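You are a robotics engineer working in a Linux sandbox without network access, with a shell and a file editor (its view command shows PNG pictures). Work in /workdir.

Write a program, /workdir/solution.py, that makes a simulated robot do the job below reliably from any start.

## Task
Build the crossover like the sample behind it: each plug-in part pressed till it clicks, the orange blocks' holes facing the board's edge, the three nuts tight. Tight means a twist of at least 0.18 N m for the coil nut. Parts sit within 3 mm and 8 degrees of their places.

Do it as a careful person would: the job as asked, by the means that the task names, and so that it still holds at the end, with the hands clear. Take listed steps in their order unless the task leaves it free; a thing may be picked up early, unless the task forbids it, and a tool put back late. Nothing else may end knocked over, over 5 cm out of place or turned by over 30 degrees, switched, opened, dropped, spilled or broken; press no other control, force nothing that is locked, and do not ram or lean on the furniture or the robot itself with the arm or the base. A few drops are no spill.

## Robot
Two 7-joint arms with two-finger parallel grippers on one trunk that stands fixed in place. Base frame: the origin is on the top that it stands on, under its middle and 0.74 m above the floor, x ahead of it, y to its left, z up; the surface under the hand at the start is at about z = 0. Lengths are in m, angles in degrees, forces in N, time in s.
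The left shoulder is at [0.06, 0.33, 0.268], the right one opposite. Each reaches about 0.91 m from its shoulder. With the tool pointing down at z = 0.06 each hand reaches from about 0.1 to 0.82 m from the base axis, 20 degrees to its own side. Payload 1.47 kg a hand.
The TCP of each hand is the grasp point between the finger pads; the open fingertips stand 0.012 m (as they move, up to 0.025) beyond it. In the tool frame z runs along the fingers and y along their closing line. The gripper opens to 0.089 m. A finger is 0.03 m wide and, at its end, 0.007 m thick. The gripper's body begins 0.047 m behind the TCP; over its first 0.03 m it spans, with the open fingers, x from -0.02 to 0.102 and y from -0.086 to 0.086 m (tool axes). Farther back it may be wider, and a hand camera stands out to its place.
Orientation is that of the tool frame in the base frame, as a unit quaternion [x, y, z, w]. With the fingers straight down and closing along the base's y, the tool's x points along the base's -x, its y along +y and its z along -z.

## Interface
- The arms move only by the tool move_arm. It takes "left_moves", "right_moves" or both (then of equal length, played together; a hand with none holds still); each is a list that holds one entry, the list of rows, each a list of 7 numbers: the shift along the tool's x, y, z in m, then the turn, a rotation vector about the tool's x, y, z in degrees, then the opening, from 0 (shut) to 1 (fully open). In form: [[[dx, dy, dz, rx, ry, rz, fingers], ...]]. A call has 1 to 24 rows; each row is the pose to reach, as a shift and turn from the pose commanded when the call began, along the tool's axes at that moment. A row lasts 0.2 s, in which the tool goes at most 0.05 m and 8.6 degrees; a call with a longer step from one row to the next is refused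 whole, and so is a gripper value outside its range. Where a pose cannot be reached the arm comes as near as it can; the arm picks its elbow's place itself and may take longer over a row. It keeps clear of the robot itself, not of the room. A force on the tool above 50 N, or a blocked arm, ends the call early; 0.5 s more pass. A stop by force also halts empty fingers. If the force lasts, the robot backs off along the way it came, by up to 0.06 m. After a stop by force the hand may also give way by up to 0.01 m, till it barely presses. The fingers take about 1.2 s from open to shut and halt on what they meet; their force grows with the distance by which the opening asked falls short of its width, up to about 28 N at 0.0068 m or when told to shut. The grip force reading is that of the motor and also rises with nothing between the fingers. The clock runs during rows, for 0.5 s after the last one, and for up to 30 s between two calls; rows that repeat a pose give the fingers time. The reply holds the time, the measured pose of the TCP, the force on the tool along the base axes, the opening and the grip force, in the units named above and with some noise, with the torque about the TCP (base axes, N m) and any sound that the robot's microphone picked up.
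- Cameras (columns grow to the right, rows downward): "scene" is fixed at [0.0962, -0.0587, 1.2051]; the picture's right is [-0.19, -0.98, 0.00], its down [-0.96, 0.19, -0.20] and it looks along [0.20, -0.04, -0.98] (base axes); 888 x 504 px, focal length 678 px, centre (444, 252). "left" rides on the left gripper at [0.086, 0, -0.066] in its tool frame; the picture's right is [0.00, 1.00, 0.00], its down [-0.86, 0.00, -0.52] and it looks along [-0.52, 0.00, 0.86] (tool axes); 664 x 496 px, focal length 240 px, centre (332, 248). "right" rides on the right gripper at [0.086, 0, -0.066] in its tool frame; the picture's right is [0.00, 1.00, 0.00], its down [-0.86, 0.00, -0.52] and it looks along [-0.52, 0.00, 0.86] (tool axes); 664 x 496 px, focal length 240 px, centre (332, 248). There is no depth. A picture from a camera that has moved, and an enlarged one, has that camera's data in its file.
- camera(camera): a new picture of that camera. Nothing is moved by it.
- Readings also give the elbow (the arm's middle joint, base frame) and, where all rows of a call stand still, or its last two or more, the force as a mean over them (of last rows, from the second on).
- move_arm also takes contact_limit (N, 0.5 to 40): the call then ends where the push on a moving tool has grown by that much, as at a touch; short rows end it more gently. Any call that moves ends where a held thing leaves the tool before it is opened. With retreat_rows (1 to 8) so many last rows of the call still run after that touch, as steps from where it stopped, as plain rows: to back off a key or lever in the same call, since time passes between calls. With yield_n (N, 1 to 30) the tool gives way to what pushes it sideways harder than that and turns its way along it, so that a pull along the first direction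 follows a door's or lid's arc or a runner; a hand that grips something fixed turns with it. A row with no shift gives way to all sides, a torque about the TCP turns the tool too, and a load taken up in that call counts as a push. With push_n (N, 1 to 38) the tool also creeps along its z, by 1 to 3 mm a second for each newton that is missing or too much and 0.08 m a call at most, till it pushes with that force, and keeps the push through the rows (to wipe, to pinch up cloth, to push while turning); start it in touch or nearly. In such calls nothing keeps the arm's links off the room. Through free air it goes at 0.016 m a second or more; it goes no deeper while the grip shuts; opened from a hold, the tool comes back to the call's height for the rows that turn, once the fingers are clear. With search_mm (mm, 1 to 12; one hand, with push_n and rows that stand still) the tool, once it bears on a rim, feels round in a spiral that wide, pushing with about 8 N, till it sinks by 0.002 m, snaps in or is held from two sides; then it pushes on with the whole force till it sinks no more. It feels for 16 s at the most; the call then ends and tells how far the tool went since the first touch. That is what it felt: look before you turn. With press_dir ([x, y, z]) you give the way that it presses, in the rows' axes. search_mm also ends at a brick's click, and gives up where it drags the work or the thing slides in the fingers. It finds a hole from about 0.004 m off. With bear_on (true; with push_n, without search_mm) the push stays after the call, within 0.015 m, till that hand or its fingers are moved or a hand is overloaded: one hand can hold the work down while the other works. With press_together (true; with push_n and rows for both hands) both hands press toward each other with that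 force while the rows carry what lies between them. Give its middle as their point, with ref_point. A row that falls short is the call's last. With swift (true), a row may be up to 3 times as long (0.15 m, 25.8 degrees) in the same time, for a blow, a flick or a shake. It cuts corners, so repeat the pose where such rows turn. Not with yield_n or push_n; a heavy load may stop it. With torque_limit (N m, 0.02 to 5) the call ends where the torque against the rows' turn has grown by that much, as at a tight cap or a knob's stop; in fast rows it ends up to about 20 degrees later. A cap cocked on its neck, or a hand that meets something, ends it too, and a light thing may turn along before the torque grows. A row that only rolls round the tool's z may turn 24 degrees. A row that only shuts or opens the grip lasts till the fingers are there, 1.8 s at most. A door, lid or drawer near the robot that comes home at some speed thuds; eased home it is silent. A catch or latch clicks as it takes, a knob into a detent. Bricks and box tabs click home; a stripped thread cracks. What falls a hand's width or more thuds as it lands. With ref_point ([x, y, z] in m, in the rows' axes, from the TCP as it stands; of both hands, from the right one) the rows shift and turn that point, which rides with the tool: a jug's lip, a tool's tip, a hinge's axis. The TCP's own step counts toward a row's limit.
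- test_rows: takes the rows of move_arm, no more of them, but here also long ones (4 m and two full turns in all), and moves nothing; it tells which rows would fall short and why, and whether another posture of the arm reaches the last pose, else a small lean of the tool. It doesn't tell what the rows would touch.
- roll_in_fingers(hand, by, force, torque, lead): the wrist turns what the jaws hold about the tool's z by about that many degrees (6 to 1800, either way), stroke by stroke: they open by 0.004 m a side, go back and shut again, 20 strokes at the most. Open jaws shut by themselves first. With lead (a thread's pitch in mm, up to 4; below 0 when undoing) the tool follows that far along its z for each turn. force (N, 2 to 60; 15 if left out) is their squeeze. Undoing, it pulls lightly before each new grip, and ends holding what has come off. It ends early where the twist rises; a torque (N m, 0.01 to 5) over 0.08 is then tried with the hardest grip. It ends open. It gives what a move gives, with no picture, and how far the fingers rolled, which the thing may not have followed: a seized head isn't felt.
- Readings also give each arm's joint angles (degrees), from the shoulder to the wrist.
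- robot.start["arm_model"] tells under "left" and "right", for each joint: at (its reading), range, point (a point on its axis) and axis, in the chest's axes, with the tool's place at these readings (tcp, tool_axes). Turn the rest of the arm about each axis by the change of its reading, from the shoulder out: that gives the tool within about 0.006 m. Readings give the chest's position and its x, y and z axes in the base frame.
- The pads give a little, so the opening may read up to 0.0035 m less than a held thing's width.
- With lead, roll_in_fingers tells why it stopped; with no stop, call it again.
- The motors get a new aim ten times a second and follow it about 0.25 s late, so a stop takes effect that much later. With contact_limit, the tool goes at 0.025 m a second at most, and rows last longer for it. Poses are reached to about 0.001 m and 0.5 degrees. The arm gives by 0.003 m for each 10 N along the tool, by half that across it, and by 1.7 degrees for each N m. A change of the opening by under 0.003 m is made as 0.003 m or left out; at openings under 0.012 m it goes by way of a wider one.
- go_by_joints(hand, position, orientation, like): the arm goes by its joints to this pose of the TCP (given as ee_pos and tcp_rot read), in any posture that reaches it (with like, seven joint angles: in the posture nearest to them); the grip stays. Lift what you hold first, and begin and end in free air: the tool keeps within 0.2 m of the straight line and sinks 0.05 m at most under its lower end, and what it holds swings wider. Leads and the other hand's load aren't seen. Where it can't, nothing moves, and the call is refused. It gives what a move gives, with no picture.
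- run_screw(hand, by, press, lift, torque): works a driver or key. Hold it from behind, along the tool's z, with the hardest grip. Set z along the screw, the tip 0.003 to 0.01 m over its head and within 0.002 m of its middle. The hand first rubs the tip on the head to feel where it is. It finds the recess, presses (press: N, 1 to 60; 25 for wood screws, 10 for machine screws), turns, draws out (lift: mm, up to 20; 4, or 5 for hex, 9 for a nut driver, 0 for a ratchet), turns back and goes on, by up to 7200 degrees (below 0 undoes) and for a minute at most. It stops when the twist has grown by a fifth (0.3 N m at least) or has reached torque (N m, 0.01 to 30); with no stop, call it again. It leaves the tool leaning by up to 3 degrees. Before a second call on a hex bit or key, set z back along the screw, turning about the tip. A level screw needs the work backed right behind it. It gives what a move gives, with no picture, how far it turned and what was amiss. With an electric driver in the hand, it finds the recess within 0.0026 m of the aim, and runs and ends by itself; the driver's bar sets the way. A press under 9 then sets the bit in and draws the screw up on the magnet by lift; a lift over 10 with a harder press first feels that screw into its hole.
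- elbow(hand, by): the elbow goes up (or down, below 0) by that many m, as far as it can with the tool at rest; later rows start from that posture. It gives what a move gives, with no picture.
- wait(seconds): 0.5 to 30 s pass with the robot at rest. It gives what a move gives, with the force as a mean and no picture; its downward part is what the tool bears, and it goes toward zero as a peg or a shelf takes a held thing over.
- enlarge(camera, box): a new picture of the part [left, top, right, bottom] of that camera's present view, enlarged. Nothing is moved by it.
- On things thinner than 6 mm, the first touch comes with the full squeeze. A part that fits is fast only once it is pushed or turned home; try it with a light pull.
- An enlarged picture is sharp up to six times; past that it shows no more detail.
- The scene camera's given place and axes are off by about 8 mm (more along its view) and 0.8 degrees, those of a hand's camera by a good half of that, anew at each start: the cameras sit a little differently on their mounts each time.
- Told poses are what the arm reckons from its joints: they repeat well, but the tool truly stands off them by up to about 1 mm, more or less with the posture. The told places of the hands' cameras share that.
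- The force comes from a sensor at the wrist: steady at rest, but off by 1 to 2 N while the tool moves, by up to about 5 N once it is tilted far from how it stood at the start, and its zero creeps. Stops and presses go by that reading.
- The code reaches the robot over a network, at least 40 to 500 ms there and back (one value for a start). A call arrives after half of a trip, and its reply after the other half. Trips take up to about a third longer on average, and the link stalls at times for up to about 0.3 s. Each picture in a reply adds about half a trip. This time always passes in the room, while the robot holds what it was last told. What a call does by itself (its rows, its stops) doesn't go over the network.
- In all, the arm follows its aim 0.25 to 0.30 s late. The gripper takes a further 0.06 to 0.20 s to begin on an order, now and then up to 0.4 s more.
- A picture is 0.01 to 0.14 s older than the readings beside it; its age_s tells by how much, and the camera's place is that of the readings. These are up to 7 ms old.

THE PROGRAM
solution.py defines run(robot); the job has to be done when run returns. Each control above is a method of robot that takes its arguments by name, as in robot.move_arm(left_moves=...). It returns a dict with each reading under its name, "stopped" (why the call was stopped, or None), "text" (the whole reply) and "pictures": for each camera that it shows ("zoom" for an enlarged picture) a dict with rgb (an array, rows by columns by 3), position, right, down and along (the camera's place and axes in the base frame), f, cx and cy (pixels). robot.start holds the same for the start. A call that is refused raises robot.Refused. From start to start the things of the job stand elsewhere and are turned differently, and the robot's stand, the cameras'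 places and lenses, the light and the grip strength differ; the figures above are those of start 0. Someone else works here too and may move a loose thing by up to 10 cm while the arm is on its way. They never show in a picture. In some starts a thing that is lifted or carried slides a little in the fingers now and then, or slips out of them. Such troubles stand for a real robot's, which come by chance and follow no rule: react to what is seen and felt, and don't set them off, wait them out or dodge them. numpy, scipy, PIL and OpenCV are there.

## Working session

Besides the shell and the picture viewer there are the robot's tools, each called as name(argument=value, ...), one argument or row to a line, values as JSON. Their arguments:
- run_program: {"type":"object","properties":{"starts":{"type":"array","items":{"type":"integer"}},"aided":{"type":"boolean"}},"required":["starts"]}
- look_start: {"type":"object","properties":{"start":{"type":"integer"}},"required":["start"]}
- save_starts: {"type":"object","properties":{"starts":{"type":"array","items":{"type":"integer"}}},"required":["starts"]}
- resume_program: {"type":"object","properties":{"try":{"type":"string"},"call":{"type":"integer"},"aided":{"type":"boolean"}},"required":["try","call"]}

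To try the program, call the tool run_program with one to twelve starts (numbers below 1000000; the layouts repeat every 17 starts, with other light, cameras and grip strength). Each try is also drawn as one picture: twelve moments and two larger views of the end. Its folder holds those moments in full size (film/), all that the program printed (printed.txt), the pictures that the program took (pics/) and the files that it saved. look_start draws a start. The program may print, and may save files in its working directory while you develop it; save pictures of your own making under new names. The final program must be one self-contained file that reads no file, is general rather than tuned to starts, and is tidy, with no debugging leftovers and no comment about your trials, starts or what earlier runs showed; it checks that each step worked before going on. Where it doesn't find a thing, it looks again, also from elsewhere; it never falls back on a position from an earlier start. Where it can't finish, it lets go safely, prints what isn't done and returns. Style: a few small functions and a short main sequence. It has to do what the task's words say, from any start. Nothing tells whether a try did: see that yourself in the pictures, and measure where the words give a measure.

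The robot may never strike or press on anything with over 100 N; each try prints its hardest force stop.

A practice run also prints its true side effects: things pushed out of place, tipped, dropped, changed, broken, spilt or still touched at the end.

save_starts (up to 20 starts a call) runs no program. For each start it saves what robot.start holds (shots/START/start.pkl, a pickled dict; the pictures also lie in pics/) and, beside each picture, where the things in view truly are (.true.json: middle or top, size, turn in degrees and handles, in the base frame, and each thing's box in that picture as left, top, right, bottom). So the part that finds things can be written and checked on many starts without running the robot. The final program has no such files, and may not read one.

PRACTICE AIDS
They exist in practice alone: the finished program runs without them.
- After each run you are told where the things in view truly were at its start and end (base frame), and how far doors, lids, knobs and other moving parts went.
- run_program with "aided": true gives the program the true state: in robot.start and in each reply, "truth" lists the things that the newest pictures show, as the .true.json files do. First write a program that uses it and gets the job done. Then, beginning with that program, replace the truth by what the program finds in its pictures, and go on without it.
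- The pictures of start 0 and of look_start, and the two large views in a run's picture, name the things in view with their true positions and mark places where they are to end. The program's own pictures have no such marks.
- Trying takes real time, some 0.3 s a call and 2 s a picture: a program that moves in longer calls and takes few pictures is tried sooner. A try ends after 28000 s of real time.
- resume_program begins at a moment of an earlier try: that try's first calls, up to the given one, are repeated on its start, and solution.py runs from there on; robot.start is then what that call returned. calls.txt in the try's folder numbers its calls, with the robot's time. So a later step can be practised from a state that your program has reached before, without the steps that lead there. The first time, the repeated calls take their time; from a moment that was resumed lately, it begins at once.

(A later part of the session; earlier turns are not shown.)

```bash
cd /workdir; cat src/a_geometry.py src/b_parts.py src/c_arm.py
```

```text
"""Assembles the loudspeaker crossover like the sample that stands behind it.

Lengths are in millimetres and angles in degrees; a pose is a 4x4 matrix in the base frame.
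"""
from dataclasses import dataclass
from itertools import chain, islice, pairwise, product

import cv2
import numpy as np
from numpy.linalg import inv, norm
from scipy.optimize import least_squares
from scipy.spatial.transform import Rotation


class Trouble(Exception):
    """A step did not work out: look again and try anew."""


# ---------------------------------------------------------------- geometry

def shift(x=0.0, y=0.0, z=0.0):
    pose = np.eye(4)
    pose[:3, 3] = x, y, z
    return pose


def turn(axis, degrees):
    """The turn about a coordinate axis; an array of angles gives a stack of poses."""
    i, j = {"x": (1, 2), "y": (2, 0), "z": (0, 1)}[axis]
    angle = np.radians(degrees)
    pose = np.zeros(np.shape(angle) + (4, 4)) + np.eye(4)
    pose[..., i, i] = pose[..., j, j] = np.cos(angle)
    pose[..., j, i], pose[..., i, j] = np.sin(angle), -np.sin(angle)
    return pose


def pose_of(position, rotation):
    pose = shift(*position)
    pose[:3, :3] = rotation.as_matrix()
    return pose


def nudge(six):
    """The pose for a shift and a rotation vector."""
    return pose_of(six[:3], Rotation.from_rotvec(six[3:], degrees=True))


def six_of(pose):
    return np.r_[pose[:3, 3], Rotation.from_matrix(pose[:3, :3]).as_rotvec(degrees=True)]


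def carry(pose, points):
    return np.asarray(points, float) @ pose[..., :3, :3].swapaxes(-1, -2) + pose[..., None, :3, 3]


def bearing(y, x):
    return np.degrees(np.arctan2(y, x))


def apart(a, b):
    """The level distance between two poses."""
    return norm(a[:2, 3] - b[:2, 3])


def pointing(yaw, tilt):
    """Fingers down, then the hand leaned towards `yaw`; a positive tilt raises the camera's side."""
    return turn("z", yaw) @ turn("y", 180 + tilt)


def prism(pose, length, width, top, rounding=0.0):
    """An obstacle that stands on the table: an upright box with rounded corners."""
    return [*pose[:2, 3], *pose[:2, 0], length / 2 - rounding, width / 2 - rounding, rounding, top]


def gap_to_prisms(points, prisms):
    x, y, cos, sin, half_x, half_y, rounding, top = np.transpose(prisms)
    dx, dy = points[..., :1] - x, points[..., 1:2] - y
    along = np.maximum(abs(dx * cos + dy * sin) - half_x, 0)
    across = np.maximum(abs(dy * cos - dx * sin) - half_y, 0)
    level = np.maximum(np.sqrt(along ** 2 + across ** 2) - rounding, 0)
    return np.sqrt((level ** 2 + np.maximum(points[..., 2:3] - top, 0) ** 2).min(-1))


def gap_between(balls, others):
    """The narrowest gap between two sets of balls (x, y, z, radius)."""
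    offset = balls[..., :, None, :] - others[..., None, :, :] * [1, 1, 1, -1]
    return (norm(offset[..., :3], axis=-1) - offset[..., 3]).min((-1, -2))


def carry_balls(pose, balls):
    centres = carry(pose, balls[:, :3])
    return np.concatenate([centres, np.zeros(centres.shape[:-1] + (1,)) + balls[:, 3:]], -1)


# ---------------------------------------------------------------- the parts and their seats

HALF_TURN = turn("z", [0, 180])
ANY_TURN = turn("z", np.arange(0, 360, 30))


@dataclass(eq=False)
class Kind:
    """A kind of part. Its frame: x along its length, y through its thickness, z from foot to top."""
    name: str
    colour: str
    size: tuple
    alike: np.ndarray  # the turns that leave it as it was
    marks: tuple = ()  # print, screws or holes: (middle, size, share of ink)
    rims: tuple = ()  # a round part's circles: (radius, height above its middle)
    looks: np.ndarray = None  # the turns that leave it looking as it did, if there are more of them

    def __post_init__(self):
        self.size = np.array(self.size, float)
        self.looks = self.alike if self.looks is None else self.looks
        if self.rims:
            circle = turn("z", np.arange(0, 360, 7.5))[:, :3, 0]
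            self.corners = np.vstack([radius * circle + [0, 0, z] for radius, z in self.rims])
        else:
            bevelled = self.size / 2 - 0.6 * (1 - np.eye(3))
            self.corners = np.vstack([bevelled * signs for signs in product((-1, 1), repeat=3)])

    def extent(self, direction):
        """How far the part reaches from its middle along a direction in its own frame."""
        return (self.corners @ direction).max()

    def resting(self, x, y, turned):
        """Its pose on the table."""
        return shift(x, y, self.extent(-turned[2, :3])) @ turned

    def nearest(self, pose, old):
        """Of the poses that look like this one, that which is turned least from an old one."""
        return max(pose @ self.looks, key=lambda other: np.vdot(other[:3, :3], old[:3, :3]))

    def same_way(self, a, b):
        return np.vdot(self.nearest(a, b)[:3, :3], b[:3, :3]) > 2.8

    def flips_needed(self, pose):
        """How many quarter turns it takes to stand the part on its foot."""
        return round(1 - (pose @ self.alike)[:, 2, 2].max())

    def obstacle(self, pose):
        """The prism that holds the part."""
        level = pose[:2, np.argmin(abs(pose[2, :3]))]
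        frame = shift(*pose[:3, 3]) @ turn("z", bearing(level[1], level[0]))
        reach = abs(carry(inv(frame) @ pose, self.corners)).max(0)
        rounding = reach[:2].min() if self.rims and abs(pose[2, 2]) > 0.9 else 0
        return prism(frame, 2 * reach[0], 2 * reach[1], pose[2, 3] + reach[2], rounding)


def printed(name, colour, size, text_height, text_size):
    marks = [((0, y, text_height), text_size, 0.25) for y in (-size[1] / 2, size[1] / 2)]
    return Kind(name, colour, size, HALF_TURN, marks)


def coil(name, width, height):
    return Kind(name, "coil", (width, width, height), np.r_[ANY_TURN, ANY_TURN @ turn("x", 180)],
                rims=[(width / 2, -height / 2), (width / 2, height / 2)])


BLOCK = Kind("terminal block", "orange", (24, 16, 22), turn("z", [0]),
             [((x, 2.5, 11), (3.5, 3, 0), 0.8) for x in (-6, 6)] + [((x, -8, 2.7), (4, 0, 5), 0.8) for x in (-6, 6)])
LINK = Kind("level link", "purple", (21, 13, 21), HALF_TURN,
            looks=np.vstack([HALF_TURN @ turn("y", angle) for angle in (0, 90, 180, 270)]))
RESISTOR = printed("power resistor", "white", (48, 12, 19), 3.3, (34, 0, 3.5))
YELLOW_FILM = printed("yellow film capacitor", "yellow", (38, 18, 31), 9.7, (27, 0, 3.5))
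RED_FILM = printed("red film capacitor", "red", (27, 14, 25), 6.6, (20, 0, 4.5))
CAN = Kind("round capacitor", "blue", (25, 25, 42), ANY_TURN, [((0, 0, 21), (11, 11, 0), 0.8)],
           [(11.7, -21), (12.5, -20), (12.5, 20), (11.7, 21)])
COILS = [coil("large coil", 58, 32), coil("medium coil", 48, 27), coil("small coil", 38, 22)]
NUT = Kind("coil nut", "yellow", (26, 26, 17), ANY_TURN, rims=[(8, -8.5), (12.9, -3.2), (12.9, 7.2)])
KINDS = [BLOCK, LINK, RESISTOR, YELLOW_FILM, RED_FILM, CAN, *COILS, NUT]

# The board's frame: x from IN towards +3 dB, y towards the coils, z = 0 on its top face.
BOARD_SIZE, BOARD_TOP = (299.2, 189.5), 9.6
RIM_HEIGHT, RIM_WALL, SOCKET_PLAY = 6, 2.6, 0.6
LINK_SLOTS = [(42, -68), (80, -68), (118, -68)]
SOCKETS = ([(BLOCK, x, -70, 0) for x in (-122, -70, -18)] + [(LINK, x, y, 90) for x, y in LINK_SLOTS]
           + [(RESISTOR, 112, 10, 0), (RESISTOR, 112, -28, 0), (RED_FILM, 45, -12, 0), (YELLOW_FILM, -12, -12, 0),
              (CAN, -122, -12, 0), (CAN, -70, -12, 0)])
STUDS = list(zip(COILS, (-102, -8, 78), (55, 55, 55)))
STUD_OVER_COIL, THREAD_PITCH, NUT_TURNS = 10.3, 1.0, 6
SAMPLE_ROW_HEIGHT = 55  # of the blocks on the sloping sample
SAMPLE_STEPS = [(-22, 75), (12, 122), (55, 172)]  # its height, from so far behind that row on


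@dataclass(eq=False)
class Seat:
    """A place on the board and the part that belongs there."""
    kind: Kind
    pose: np.ndarray  # of the seated part, in the board's frame
    entry: float  # how far above that the part meets the rim or the stud
    needs: "Seat" = None
    filled: bool = False
    done: bool = False
    tries: int = 0


@dataclass(eq=False)
class Part:
    """A loose part, as it was seen from `distance` away."""
    kind: Kind
    pose: np.ndarray
    distance: float = 0
    tries: int = 0


def make_seats(link_slot):
    seats = [Seat(kind, shift(x, y, kind.size[2] / 2) @ turn("z", yaw), RIM_HEIGHT)
             for kind, x, y, yaw in SOCKETS if kind is not LINK or (x, y) == link_slot]
    coils = [Seat(kind, shift(x, y, kind.size[2] / 2), kind.size[2] + STUD_OVER_COIL) for kind, x, y in STUDS]
    nuts = [Seat(NUT, seat.pose @ shift(z=(seat.kind.size[2] + NUT.size[2]) / 2), STUD_OVER_COIL, seat) for seat in coils]
    return seats + coils + nuts


# ---------------------------------------------------------------- the arms

LINKS = [(0, 0, 0), (0, 0, 293), (52.5, 0, 0), (-77.5, 0, 342.5), (0, 0, 0), (-76, 0, 97), (0, 0, 150)]
LINK_BALLS = {
    1: [(0, 65, 0, 58), (0, 60, 70, 54), (0, 20, 135, 56), (0, 0, 195, 54)],
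    2: [(0, 0, -50, 54), (35, 35, 0, 60)],
    3: [(0, -60, 0, 60), (-40, -65, 50, 56), (-77, -45, 95, 58), (-77, 0, 140, 52)],
    4: [(0, 0, -150, 50), (0, -45, -85, 36), (0, -62, -40, 40), (0, -45, 0, 48)],
    5: [(0, 0, 0, 46), (-50, 0, 0, 52), (-76, 0, 35, 48), (-76, 0, 80, 46)],
}
SHOULDER_BALLS, WRIST_BALLS = 4, 7
BODY_BALLS = ([(x, y, -66, 21) for x in (-6, 17) for y in (-34, 0, 34)]
              + [(0, -17, -100, 40), (0, 17, -100, 40), (0, 0, -135, 44), (58, 0, -100, 20), (92, 0, -83, 25)]
              + [(-42, y, z, 18) for y in (-15, 15) for z in (-97, -112)])
FIXED_BALLS = ([(60, y, z, 42 + z / 20) for y in (-330, 330) for z in range(40, 300, 47)]
               + [(0, 0, 30, 50), (0, 0, 90, 45)])
FIXTURES = ([prism(shift(60, y), 140, 140, 320, 70) for y in (-330, 330)]
            + [prism(shift(), 110, 110, 100, 55), prism(shift(-15), 180, 64, 190), prism(shift(), 50, 50, 2000, 25)])
FINGER_HALF_WIDTH = 16
FULL_OPENING = 89
EASY_TWIST = 60
PARKED = np.array([0, -14, 0, 74, 0, 120, 0.0])
JOINT_EFFORT = np.array([1, 1, 1, 1, 0.6, 0.6, 0.3])
LEVEL_HAND = np.eye(7) + np.outer([0, -1, 0, 1, 0, 0, 0], np.eye(7)[5])  # the wrist makes up for shoulder and elbow


def fingertips(opening):
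    """How far the fingertips stand beyond the TCP."""
    return np.sqrt(55 ** 2 - (opening / 2 - 9) ** 2) - 29.7


def hand_balls(opening):
    finger = ([(x, 3.5, back, 3.5) for x in np.linspace(-13, 13, 5) for back in (3, 9)]
              + [(x, 6.5, back, 7) for x in (-10, 0, 10) for back in (17, 26, 35)]
              + [(0, 8, 46, 11), (0, 20, 60, 13), (0, 30, 74, 13)])
    return np.array([(x, side * (opening / 2 + out), fingertips(opening) - back, radius)
                     for side in (-1, 1) for x, out, back, radius in finger] + BODY_BALLS)


def twist(joints):
    """How far the upper arm and the forearm are rolled."""
    return 0.5 * abs(joints[..., 2]) + 0.4 * abs(joints[..., 4])


class Arm:
    """One arm: its kinematics, its shape, and moves that are checked against the bench."""

    def __init__(self, cell, name):
        self.cell, self.name = cell, name
        model = cell.robot.start["arm_model"][name]
        self.shoulder = 1000 * (np.array(model["point"][0]) + cell.robot.start["chest position"])
        self.signs = np.where(np.arange(7) % 2, 1, np.sign(model["axis"][0][2]))
        self.limits = np.transpose(model["range"])
        self.mount, self.white = np.eye(4), None  # the camera's corrections
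        self.trim = np.eye(4)  # makes the tool's pose agree with the latest picture
        self.trail = []  # the detour by which it came here

    def read(self, key):
        return np.array(self.cell.reading[f"{self.name}_{key}"])

    @property
    def tool(self):
        return pose_of(1000 * self.read("ee_pos"), Rotation.from_quat(self.read("tcp_rot"))) @ self.trim

    @property
    def joints(self):
        return self.read("joint angles") * self.signs

    @property
    def opening(self):
        return 1000 * float(self.read("grip_width"))

    def frames(self, joints):
        """The seven joint frames and the tool's."""
        frame, frames = shift(*self.shoulder), []
        for j, link in enumerate(LINKS):
            frames.append(frame @ turn("zy"[j % 2], joints[..., j]))
            frame = frames[-1] @ shift(*link)
        return frames + [frame @ turn("z", 180)]

    def postures(self, tool):
        """Joint angles that reach a pose, solved in closed form for many angles of the last joint."""
        q7 = np.repeat(np.arange(-162, 163, 3.0), 2)
        wrist = tool @ turn("z", 180 - q7) @ shift(*-np.add(LINKS[5], LINKS[6]))
        reach = np.einsum("nij,ni->nj", wrist[:, :3, :3], wrist[:, :3, 3] - self.shoulder)
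        upper, fore = np.add(LINKS[1], LINKS[2]), np.array(LINKS[3])
        with np.errstate(invalid="ignore"):
            bend = np.arccos(((reach ** 2).sum(1) - upper @ upper - fore @ fore) / (2 * norm(upper) * norm(fore)))
            q4 = np.degrees(bend) + bearing(upper[0], upper[2]) - bearing(fore[0], fore[2])
            span = turn("y", -q4)[:, :3, :3] @ upper + fore
            q5 = np.degrees(np.arcsin(-reach[:, 1] / span[:, 0]))
        q5[1::2] = 180 - q5[1::2]
        q6 = bearing(span[:, 0] * np.cos(np.radians(q5)), span[:, 2]) - bearing(reach[:, 0], reach[:, 2])
        ball = wrist @ turn("y", -q6) @ turn("z", -q5) @ turn("y", -q4)
        q2 = bearing(np.hypot(ball[:, 0, 2], ball[:, 1, 2]), ball[:, 2, 2])
        joints = np.c_[bearing(ball[:, 1, 2], ball[:, 0, 2]), q2, bearing(ball[:, 2, 1], -ball[:, 2, 0]),
                       q4, q5, q6, q7]
        joints = np.r_[joints, joints * [1, -1, 1, 1, 1, 1, 1] + [180, 0, 180, 0, 0, 0, 0]]
        joints = (joints + 180) % 360 - 180
        return joints[self.allowed(joints)]

    def slack(self, joints):
        return np.minimum(joints - self.limits[0], self.limits[1] - joints).min(-1)

    def allowed(self, joints):
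        """Off the joints' ends, with the elbow bent, and the wrist not high over the shoulder."""
        shoulder, elbow = joints[..., 1], joints[..., 3]
        return (self.slack(joints) > 10) & (abs(joints[..., 0]) < 140) & (elbow > 38) & (elbow < 166) & (shoulder > np.where(elbow > 135, -60, -35))

    def strain(self, joints):
        """How awkward a posture is: twisted, near a joint's end or far from the present one."""
        return (twist(joints) + 3 * np.maximum(30 - self.slack(joints), 0)
                + 5 * np.maximum(joints[:, 3] - 150, 0) + 80 * (joints[:, 5] < 0)
                + 0.3 * abs(joints - self.joints) @ JOINT_EFFORT)

    def balls(self, joints, opening):
        """The links and the hand with its load as two sets of balls."""
        frames = self.frames(joints)
        mirror = np.array([1, self.signs[0], 1, 1])
        links = [carry_balls(frames[j], balls * mirror) for j, balls in LINK_BALLS.items()]
        hand = hand_balls(opening)
        if (pick := self.cell.holding) and pick.arm is self:
            hand = np.r_[[[*inv(pick.hold)[:3, 3], norm(pick.kind.size) / 2.3]], hand]
        return np.concatenate(links, -2), carry_balls(frames[7], hand)

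    def room(self, joints, opening, other_joints):
        """The narrowest gap between the arm and anything else, for each posture."""
        links, hand = self.balls(joints, opening)
        other_links, other_hand = self.other.balls(other_joints, self.other.opening)
        moving = np.concatenate([links[:, SHOULDER_BALLS:], hand], 1)
        bulk = moving[:, moving[0, :, 3] > 10]
        return np.min([self.cell.gap(moving), gap_between(bulk, np.r_[other_links, other_hand]) - 30,
                       gap_between(hand[:, hand[0, :, 3] > 5], links[:, :-WRIST_BALLS]) - 25], 0)

    @property
    def other(self):
        return next(arm for arm in self.cell.arms if arm is not self)

    def posture_for(self, tool, opening, margin, rise=0, any_wrist=False):
        """(strain, joints) of the easiest free posture `rise` above a pose from which it sinks onto that pose."""
        if self.cell.gap(carry_balls(tool, hand_balls(opening))) < margin:
            return None
        low, high = self.postures(tool), self.postures(shift(z=rise) @ tool)
        high = high[(high[:, 5] > 8) | any_wrist]
        if not len(low) or not len(high):
            return None
        high = high[np.argsort(self.strain(high))[::2][:24]]
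        change = abs(high[:, None] - low).max(-1)
        room = np.minimum(self.room(high, opening, PARKED), self.room(low[change.argmin(1)], opening, PARKED))
        strain = self.strain(high) + 8 * np.maximum(margin + 6 - room, 0)
        strain[(room < margin) | (change.min(1) > 8 + rise / 3)] = np.inf
        return (strain.min(), high[strain.argmin()]) if np.isfinite(strain.min()) else None

    def way_is_free(self, start, goal):
        """Whether the straight way in joint space keeps a margin, which may shrink towards its ends."""
        way = np.linspace(start, goal, int(abs(goal - start) @ JOINT_EFFORT / 6) + 3)
        hand = self.balls(way, self.opening)[1]
        room = np.minimum(self.room(way, self.opening, self.other.joints), (hand[..., 2] - hand[..., 3]).min(1) - 40)
        gone = np.r_[0, np.cumsum(norm(np.diff(self.frames(way)[7][:, :3, 3], axis=0), axis=1))]
        near_end = [min(room[i], 0) + 0.5 * max(room[i], 0) + 0.1 * abs(gone - gone[i]) for i in (0, -1)]
        return (room >= np.minimum(np.min(near_end, 0), 18) - 0.1).all()

    def route(self, goal, direct):
        """Postures that lead to the goal, found by growing a tree from either end."""
        if direct and self.way_is_free(self.joints, goal):
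            return [goal]
        trees, random = ([[self.joints]], [[goal]]), self.cell.random
        for via in reversed(self.trail):
            if self.way_is_free(trees[0][-1][-1], via):
                trees[0].append(trees[0][-1] + [via])
        for count in range(500):
            spread = 4 + count / 4
            via = self.joints + (0.5 + random.uniform(-0.5, 0.5) * min(spread / 15, 1)) * (goal - self.joints)
            if count > 250:  # a narrow place: feel on from where one of the trees has got to
                spread, via = 35, random.choice([way[-1] for way in trees[count % 2]])
            via += spread * random.normal([0, -0.4, 0, -0.3, 0, 0, 0], [0.6, 0.5, 0.3, 0.5, 0.3, 0.3, 0.6]) @ LEVEL_HAND
            if not self.allowed(via) or self.room(via[None], self.opening, self.other.joints) < 20:
                continue
            ways = [min(tree, key=lambda way: abs(way[-1] - via) @ JOINT_EFFORT) for tree in trees]
            free = [self.way_is_free(way[-1], via) for way in ways]
            if all(free):
                return ways[0][1:] + [via] + ways[1][::-1]
            if any(free):
                trees[free.index(True)].append(ways[free.index(True)] + [via])
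        raise Trouble("found no free way for the arm")

    def swing(self, start, goal):
        """A straight move in joint space; in short pieces where the tool strays, leans far or is refused."""
        frames = self.frames(np.linspace(start, goal, 15))
        path, leans = frames[7][:, :3, 3], frames[7][:, 2, 2].max() > -0.55
        strays = norm(path - np.linspace(path[0], path[-1], 15), axis=1).max() > 150
        sags = path[:, 2].min() < min(path[0, 2], path[-1, 2]) - 35
        step, self.trim = abs(goal - start).max(), np.eye(4)
        if step < 28 or not (leans or strays or sags or min(goal[5], start[5]) < 0):
            try:
                reply = self.cell.call("go_by_joints", hand=self.name, position=(path[-1] / 1000).tolist(),
                                       orientation=Rotation.from_matrix(frames[7][-1, :3, :3]).as_quat().tolist(),
                                       like=(goal * self.signs).tolist())
            except self.cell.robot.Refused:
                if step < 14:
                    raise
            else:
                if reply["stopped"] or norm((self.frames(self.joints)[3] - frames[3][-1])[:3, 3]) > 120:
                    raise Trouble("the arm did not get to where it was sent")
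                return
        self.swing(start, (start + goal) / 2)
        self.swing((start + goal) / 2, goal)

    def travel(self, goal):
        for attempt in range(4):
            try:
                way = [self.joints, *self.route(goal, direct=not attempt)]
                self.trail = way[1:-1]
                for start, end in pairwise(way):
                    self.swing(start, end)
                return
            except self.cell.robot.Refused:
                continue
        raise Trouble("the arm refused every way")

    def park(self):
        if abs(self.joints - PARKED)[:6].max() > 12:
            self.travel(PARKED)

    def go(self, joints):
        self.other.park()
        self.cell.active = self
        self.travel(joints)

    def slide(self, target, opening, step=30, **options):
        """A short straight move; an opening of 0 holds on with the full grip."""
        move = six_of(inv(self.tool) @ target)
        count = int(max(norm(move[:3]) / step, norm(move[3:]) / 6)) + 1
        return self.rows([move * (k + 1) / count for k in range(count)], opening, **options)

    def rows(self, moves, opening, **options):
        rows = [[*(move[:3] / 1000), *move[3:], min(opening / FULL_OPENING, 1)] for move in moves]
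        return self.cell.call("move_arm", **{f"{self.name}_moves": [np.array(rows).tolist()]}, **options)

    def grip(self, opening):
        return self.rows([np.zeros(6)] * 2, opening)
```

```bash
cd /workdir; cat src/d_vision.py
```

```text
# ---------------------------------------------------------------- vision

CAMERA_MOUNT = shift(86, 0, -66) @ turn("y", -31.2) @ turn("z", 90)
HUES = {"red": (-2, 10), "orange": (20, 12), "yellow": (47, 14), "green": (150, 35), "blue": (226, 16),
        "purple": (268, 24), "white": (45, 0), "coil": (45, 0)}
PLAN_CORNER, PLAN_STEP, PLAN_SHAPE = np.array([-200, -1000]), 1.5, (1340, 740)
COMPASS_TURNS = turn("z", np.arange(0, 360, 15))
COMPASS = COMPASS_TURNS[:, :2, 0]
RESTS = [np.eye(4), turn("x", 90), turn("y", 90)]
ON_TABLE, ANY_WAY = np.eye(6)[[0, 1, 5]], np.eye(6)


def disc(diameter):
    return cv2.getStructuringElement(cv2.MORPH_ELLIPSE, (int(diameter) | 1,) * 2)


def opened(mask, diameter):
    return cv2.morphologyEx(mask.astype(np.uint8), cv2.MORPH_OPEN, disc(diameter))


def large_patches(mask, side):
    _, labels, stats, _ = cv2.connectedComponentsWithStats(mask)
    return (stats[:, cv2.CC_STAT_AREA] > side ** 2)[labels] & (labels > 0)


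def sample_at(image, pixels):
    pixels = np.float32(pixels)
    return cv2.remap(np.float32(image), pixels[..., 0], pixels[..., 1], cv2.INTER_LINEAR, borderValue=(np.nan,) * 3)


def chroma(rgb):
    """Hue and saturation as one complex number."""
    return (rgb @ np.exp(2j * np.pi / 3 * np.arange(3)).astype(np.complex64)) / (rgb.max(-1) + 0.08)


class View:
    """A picture from a hand's camera, with the table's grey as its white."""

    def __init__(self, arm, picture):
        self.arm, self.raw, self.focal = arm, picture["rgb"], picture["f"]
        self.centre = np.array([picture["cx"], picture["cy"]]) - 0.5
        axes = np.transpose([picture["right"], picture["down"], picture["along"]])
        self.told = pose_of(1000 * np.array(picture["position"]), Rotation.from_matrix(axes))
        self.balls = np.vstack([part for each in arm.cell.arms for part in each.balls(each.joints, each.opening)]
                               + [FIXED_BALLS])

    @property
    def pose(self):
        return self.told @ self.arm.mount

    @property
    def eye(self):
        return self.pose[:3, 3]

    @property
    def rgb(self):
        return cv2.GaussianBlur(np.float32(self.raw / self.arm.white), (0, 0), 0.7)

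    def pixels(self, points):
        seen = carry(inv(self.pose), points)
        return seen[..., :2] / np.maximum(seen[..., 2:], 1) * self.focal + self.centre

    def dropped(self, points, z=0.0):
        """Where the lines of sight through these points meet a level."""
        return self.eye[:2] + (points - self.eye)[..., :2] * (self.eye[2] - z) / (self.eye[2] - points[..., 2:])

    def unhidden(self):
        """The pixels that the robot itself does not cover."""
        mask = np.ones(self.raw.shape[:2], np.uint8)
        mask[int(self.centre[1] + 0.74 * self.focal):] = 0
        for ball in self.balls:
            ray = ball[:3] - self.eye
            if ray @ self.pose[:3, 2] > 1.3 * ball[3] + 20 and (ball[3] < 15 or norm(ray) > 130):
                across = np.linalg.svd(ray[None])[2][1:]
                ring = self.pixels(ball[:3] + (1.1 * ball[3] + 1) * COMPASS @ across)
                cv2.fillConvexPoly(mask, np.int32(ring), 0)
        return mask

    def likeness(self, colour):
        """From 0 on the table and the board to 1 on things of this colour."""
        if colour == "green":
            green = self.rgb @ np.float32([-1, 1, 0])
            return green / np.maximum(cv2.blur(cv2.dilate(green, disc(25)), (25, 25)), 0.35 * np.percentile(green, 97))
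        tint = (chroma(self.rgb) * np.exp(-1j * np.radians(HUES[colour][0]))).real
        if HUES[colour][1]:
            return np.clip(tint / 0.35, 0, 1)
        return np.clip(cv2.GaussianBlur(tint, (0, 0), 1.2) / 0.11, -1, 1.3)


class Plan:
    """A view laid flat on the table's plane."""

    def __init__(self, view):
        self.view = view
        grid = shift(*PLAN_CORNER) @ np.diag([PLAN_STEP, PLAN_STEP, 1, 1])
        lens = np.array([[view.focal, 0, view.centre[0]], [0, view.focal, view.centre[1]], [0, 0, 1]])
        warp = lens @ (inv(view.pose) @ grid)[:3, [0, 1, 3]]
        self.rgb, unhidden = [cv2.warpPerspective(image, warp, PLAN_SHAPE[::-1], flags=cv2.INTER_LINEAR | cv2.WARP_INVERSE_MAP)
                              for image in (view.rgb, np.float32(view.unhidden()))]
        y, x = np.ogrid[:PLAN_SHAPE[0], :PLAN_SHAPE[1]]
        spot = self.cells(view.eye[:2])
        near = np.hypot(x - spot[0], y - spot[1]) * PLAN_STEP < 1.9 * view.eye[2]
        self.seen = (unhidden > 0.99) & near & (warp[2, 0] * x + warp[2, 1] * y + warp[2, 2] > 0)
        self.chroma = chroma(self.rgb)
        self.grey = self.seen & (abs(self.chroma) < 0.16)
        warmth = (self.chroma * np.exp(-1j * np.radians(HUES["white"][0]))).real
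        usual = cv2.medianBlur(np.uint8(128 + 500 * np.where(self.grey, warmth, 0)), 75) / 500 - 0.256
        self.pale = self.seen & (cv2.blur(warmth, (3, 3)) - usual > 0.045) & (abs(self.chroma) < 0.3)
        self.table = self.grey & ~self.pale & (self.rgb[..., 1] > 0.55)

    @staticmethod
    def cells(points):
        return (points - PLAN_CORNER) / PLAN_STEP

    def hide(self, corners):
        """Leaves out what a thing with these corners covers."""
        outline = cv2.convexHull(np.int32(np.rint(self.cells(self.view.dropped(corners)))))
        self.seen &= cv2.fillConvexPoly(np.zeros(PLAN_SHAPE, np.uint8), outline, 1) == 0
        self.pale &= self.seen

    def mask(self, colour):
        if colour == "white":
            return self.pale
        if colour == "coil":
            return self.pale | self.mask("orange") | self.mask("yellow")
        hue, spread = HUES[colour]
        off = np.angle(self.chroma * np.exp(-1j * np.radians(hue)), deg=True)
        return self.seen & (abs(off) < spread) & (abs(self.chroma) > (0.15 if colour == "green" else 0.27))

    def blobs(self, colour, smallest, largest, thinnest=4.5):
        """The convex outlines of this colour's patches between two widths."""
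        contours, _ = cv2.findContours(opened(self.mask(colour), thinnest / PLAN_STEP), cv2.RETR_LIST, cv2.CHAIN_APPROX_SIMPLE)
        hulls = [cv2.convexHull(contour)[:, 0] * PLAN_STEP + PLAN_CORNER for contour in contours
                 if cv2.contourArea(contour, oriented=True) < -0.3 * (smallest / PLAN_STEP) ** 2]
        return [hull for hull in hulls if smallest < np.ptp(hull, axis=0).max() < largest]

    def share(self, mask, points):
        return np.nan_to_num(sample_at(mask[..., None].view(np.uint8), self.cells(points)[None])).mean()

    def parts(self, sought):
        """The loose parts that show whole, with the table around them; a poor match will do for the sought kind."""
        found = []
        for colour in {kind.colour for kind in KINDS}:
            for hull in self.blobs(colour, 12, 130):
                middle, reach = hull.mean(0), (hull @ COMPASS.T).argmax(0)
                ring = hull[reach] + 6 * COMPASS
                if self.share(self.grey, ring) < 0.45 or self.share(self.seen, ring) < 0.8:
                    continue
                inner = (hull[reach] + middle) / 2
                if colour == "coil" and self.share(self.pale, inner) < 0.4 and self.share(self.mask("orange"), inner) < 0.4:
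                    continue
                misfit, kind, pose = min(((misfit, kind, pose) for kind in KINDS if kind.colour == colour
                                          for misfit, pose in self.guesses(kind, hull)), key=lambda guess: guess[0])
                distance = norm(self.view.eye - pose[:3, 3])
                if misfit < (1 + distance / 300) * (1.8 if kind is sought else 1):
                    found.append((misfit + 0.6 * (colour == "white"), Part(kind, pose, distance)))
        parts = []
        for _, part in sorted(found, key=lambda entry: entry[0]):
            if all(apart(part.pose, other.pose) > 0.4 * (part.kind.size[1] + other.kind.size[1]) for other in parts):
                parts.append(part)
        return parts

    def guesses(self, kind, hull):
        """(misfit, pose) of the best match of a kind's outline with a patch, for each way that it may rest."""
        ray = np.r_[hull.mean(0), 0] - self.view.eye
        for rest in RESTS[:2 if kind.rims else 3]:
            pose = kind.resting(0, 0, rest)
            spot = self.view.eye + ray * (1 - pose[2, 3] / self.view.eye[2])
            poses = shift(*spot[:2]) @ turn("z", np.arange(0, 180, 6)) @ pose
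            miss = (hull @ COMPASS.T).max(0) - (self.view.dropped(carry(poses, kind.corners)) @ COMPASS.T).max(1)
            offset = miss @ COMPASS * 2 / len(COMPASS)
            miss -= offset @ COMPASS.T + np.clip(miss.mean(1, keepdims=True), -1.5, 0.5)
            misfit = np.sqrt((miss ** 2).mean(1))
            best = misfit.argmin()
            yield misfit[best], shift(*offset[best] * (1 - pose[2, 3] / self.view.eye[2])) @ poses[best]

    def link_slot(self):
        """The slot that the sample's link is in, judged from the row of blocks beside it, and that row's frame."""
        blocks, links = [[self.view.dropped(np.r_[cv2.minAreaRect(np.float32(hull))[0], 0], SAMPLE_ROW_HEIGHT)
                          for hull in self.blobs(colour, 12, 80)] for colour in ("orange", "purple")]
        for first, last, link in product(blocks, blocks, links):
            length = norm(last - first)
            if 88 < length < 122 and min(norm(block - (first + last) / 2) for block in blocks) < 7:
                row = shift(*first) @ turn("z", bearing(*(last - first)[::-1]))
                along, across, _ = carry(inv(row), [[*link, 0]])[0] * 104 / length
                for slot in LINK_SLOTS:
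                    if abs(along - 122 - slot[0]) < 14 and abs(across) < 15:
                        return slot, row @ shift(122)
        return None


def balance_white(view):
    """Takes the table's grey in a picture of the bench's middle as that camera's white."""
    view.arm.white = np.median(view.raw.reshape(-1, 3), 0).mean() * np.ones(3)
    left, top = Plan.cells(np.array([100, -350])).astype(int)
    right, bottom = Plan.cells(np.array([500, 350])).astype(int)
    for _ in range(3):
        plan = Plan(view)
        view.arm.white *= np.median(plan.rgb[top:bottom, left:right][plan.grey[top:bottom, left:right]], 0)


def part_outline(kind):
    """A function that gives a part's silhouette, as short strokes, from where the eye is in the part's frame."""
    def strokes(eye):
        sight = kind.corners - eye
        across = np.linalg.svd(eye[None])[2][1:]
        across[1] *= np.sign(np.cross(*across) @ -eye)
        flat = np.float32(sight @ across.T / (sight @ -eye)[:, None] * (eye @ eye))
        order = cv2.convexHull(flat, returnPoints=False)[:, 0]
        order = np.r_[order, order[0]]
        run = np.r_[0, np.cumsum(norm(np.diff(flat[order], axis=0), axis=1))]
        stops = np.linspace(0, run[-1] - 0.1, 90)[:, None] + [0, 0.1]
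        return np.stack([np.interp(stops, run, axis) for axis in kind.corners[order].T], -1)
    return strokes


def board_outline(eye):
    """The board's edge, sockets and printed rings as strokes that all have green on the same side."""
    def loop(place, half, is_round, green_inside, low, high, raised_inside):
        if is_round:
            outward = COMPASS
            points = outward * half[0]
        else:
            steps = np.linspace(-0.7, 0.7, 6 if half[0] < 50 else 40)
            outward = np.repeat(COMPASS[::6], len(steps), 0)
            points = (outward + np.tile(steps, 4)[:, None] * outward[:, ::-1]) * half
        points, outward = points @ place[:2, :2].T + place[:2, 3], outward @ place[:2, :2].T
        wall_shows = (((eye[:2] - points) * outward).sum(1) > 0) == raised_inside
        start = np.c_[points, np.where(wall_shows, low, high)]
        return np.stack([start, start + np.c_[outward[:, ::-1] * [0.1, -0.1], 0 * wall_shows] * (1 if green_inside else -1)], 1)

    loops = [loop(np.eye(4), np.divide(BOARD_SIZE, 2), False, True, -1.6, 0, True)]
    for kind, x, y, yaw in SOCKETS:
        place, half = shift(x, y) @ turn("z", yaw), kind.size[:2] / 2 + SOCKET_PLAY
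        loops += [loop(place, half, kind.rims, True, 0, RIM_HEIGHT, False),
                  loop(place, half + RIM_WALL, kind.rims, False, 0, RIM_HEIGHT, True)]
    for kind, x, y in STUDS:
        loops += [loop(shift(x, y), kind.size / 2 + out, True, out < 2, 0, 0, True) for out in (0.6, 2.8)]
    return np.vstack(loops)


def fit_edges(view, likeness, outline, pose, freedoms, reaches):
    """Moves a pose till its outline lies on the picture's edges; gives it and the share of the outline that does."""
    for reach in reaches:
        strokes = outline((inv(pose) @ view.pose)[:3, 3])
        start, end = view.pixels(carry(pose, strokes)).swapaxes(0, 1)
        normal = (end - start)[:, ::-1] * [1, -1] / (norm(end - start, axis=1, keepdims=True) + 1e-9)
        scale = view.focal / norm(pose[:3, 3] - view.eye)
        blur = max(1, 0.4 * scale)
        steps = np.arange(-1, 1.001, blur / 3 / (reach * scale + 2 * blur)) * (reach * scale + 2 * blur)
        profile = sample_at(likeness, start[:, None] + normal[:, None] * steps[:, None])
        shown = np.isfinite(profile).all(1)
        fall = np.nan_to_num(profile[:, :-6] - profile[:, 6:])
        peak = fall.argmax(1)
        weight = np.maximum(fall - 0.6 * fall.max(1, keepdims=True), 0) * (abs(np.arange(fall.shape[1]) - peak[:, None]) < 6)
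        target = start + normal * (weight @ steps[3:-3] / (weight.sum(1) + 1e-9))[:, None]
        use = shown & (fall.max(1) > 0.2)
        if use.sum() < 20:
            return pose, 0.0

        def moved(amounts):
            centre = shift(*pose[:3, 3])
            return centre @ nudge(amounts @ freedoms) @ inv(centre) @ pose

        def misses(amounts):
            off = view.pixels(carry(moved(amounts), strokes[use, 0])) - target[use]
            return np.r_[(off * normal[use]).sum(1) / scale, 0.02 * amounts]

        fit = least_squares(misses, np.zeros(len(freedoms)), loss="cauchy", f_scale=max(reach / 4, 0.3), max_nfev=12)
        pose = moved(fit.x)
    return pose, np.exp(-(fit.fun[:use.sum()] / max(0.6, 1 / scale)) ** 2).sum() / shown.sum()


def marks_agree(view, kind, pose):
    """Above zero where the marks that should show on a part so placed do show, below zero where they don't."""
    rgb, likeness, score = view.rgb, view.likeness(kind.colour), 0.0
    spread = np.random.default_rng(0).uniform(-0.5, 0.5, (1, 400, 3))
    for middle, size, share in kind.marks:
        flat = np.equal(size, 0)
        sight = (inv(pose) @ view.pose)[:3, 3] - middle
        if sight @ (flat * np.sign(middle)) > 0.22 * norm(sight):
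            mark = view.pixels(carry(pose, middle + spread * size))
            face = view.pixels(carry(pose, np.where(flat, middle, 0.7 * spread * kind.size)))
            ink = sample_at(rgb, mark).max(-1) < 0.72 * np.percentile(sample_at(rgb, face).max(-1), 70)
            if kind.colour != "white":
                ink |= sample_at(likeness, mark) < 0.55
            score += np.clip(2.5 * ink.mean() / share - 1, -1, 1)
    return score


def fit_part(view, kind, pose, reaches=(5, 2.5, 1.2), freedoms=ON_TABLE):
    return fit_edges(view, view.likeness(kind.colour), part_outline(kind), pose, freedoms, reaches)


def likely_poses(plan, zoom, part):
    """(evidence, pose) for each way that a part may lie, from its outline and its marks."""
    kind, spot, poses = part.kind, plan.view.dropped(part.pose[:3, 3]), []
    patch = min(plan.blobs(kind.colour, 12, 130), key=lambda hull: norm(hull.mean(0) - spot), default=None)
    if patch is None or norm(patch.mean(0) - spot) > 25:
        return []
    for (_, guess), yaw, over in product(plan.guesses(kind, patch), (0, 90, 180, 270), (0, 180)):
        turned = turn("z", yaw) @ shift(*-guess[:3, 3]) @ guess @ turn("y" if abs(guess[2, 0]) > 0.5 else "x", over)
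        if not any(kind.same_way(turned, pose) for pose in poses):
            poses.append(kind.resting(*guess[:2, 3], turned))
    fits = [fit_part(zoom, kind, pose) for pose in poses]
    return [(10 * score + marks_agree(zoom, kind, pose), pose) for pose, score in fits if score > 0.55]


def find_board(plan):
    """The board's pose from a picture that shows most of it, or None."""
    view, fits = plan.view, []
    for hull in plan.blobs("green", 150, 420):
        middle, sides, angle = cv2.minAreaRect(np.float32(view.dropped(np.c_[hull, 0 * hull[:, 0]], BOARD_TOP)))
        if abs(np.sort(sides)[::-1] - BOARD_SIZE).max() < 25:
            for yaw in angle + 90 * (sides[1] > sides[0]) + np.array([0, 180]):
                guess = shift(*middle, BOARD_TOP) @ turn("z", yaw)
                fits.append(fit_edges(view, view.likeness("green"), board_outline, guess, ANY_WAY, (10, 5, 2.5, 1.5)))
    fits.sort(key=lambda fit: -fit[1])
    return fits[0][0] if fits and fits[0][1] > max(0.3, 1.4 * fits[1][1]) else None


def levelled(pose, z):
    return shift(*pose[:2, 3], z) @ turn("z", bearing(pose[1, 0], pose[0, 0]))


def calibrate(arm, sightings):
    """Corrects the camera's mount so that its (view, board pose) sightings agree; gives that pose, or None."""
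    points = np.array([(x, y, 0) for x in (-110, 0, 110) for y in (-70, 70)])
    seen = [view.pixels(carry(pose, points)) for view, pose in sightings]
    start = levelled(sightings[-1][1], BOARD_TOP)

    def misses(guess):
        arm.mount, board = nudge(guess[:6]), start @ nudge(guess[6:] @ ON_TABLE)
        off = [view.pixels(carry(board, points)) - pixels for (view, _), pixels in zip(sightings, seen)]
        return np.r_[np.ravel(off), guess[:6] * [0.3, 0.3, 0.3, 3, 3, 3]]

    best = least_squares(misses, np.zeros(9), loss="soft_l1").x
    if abs(misses(best)[:-6]).max() > 3:
        arm.mount = np.eye(4)
        return None
    return start @ nudge(best[6:] @ ON_TABLE)
```

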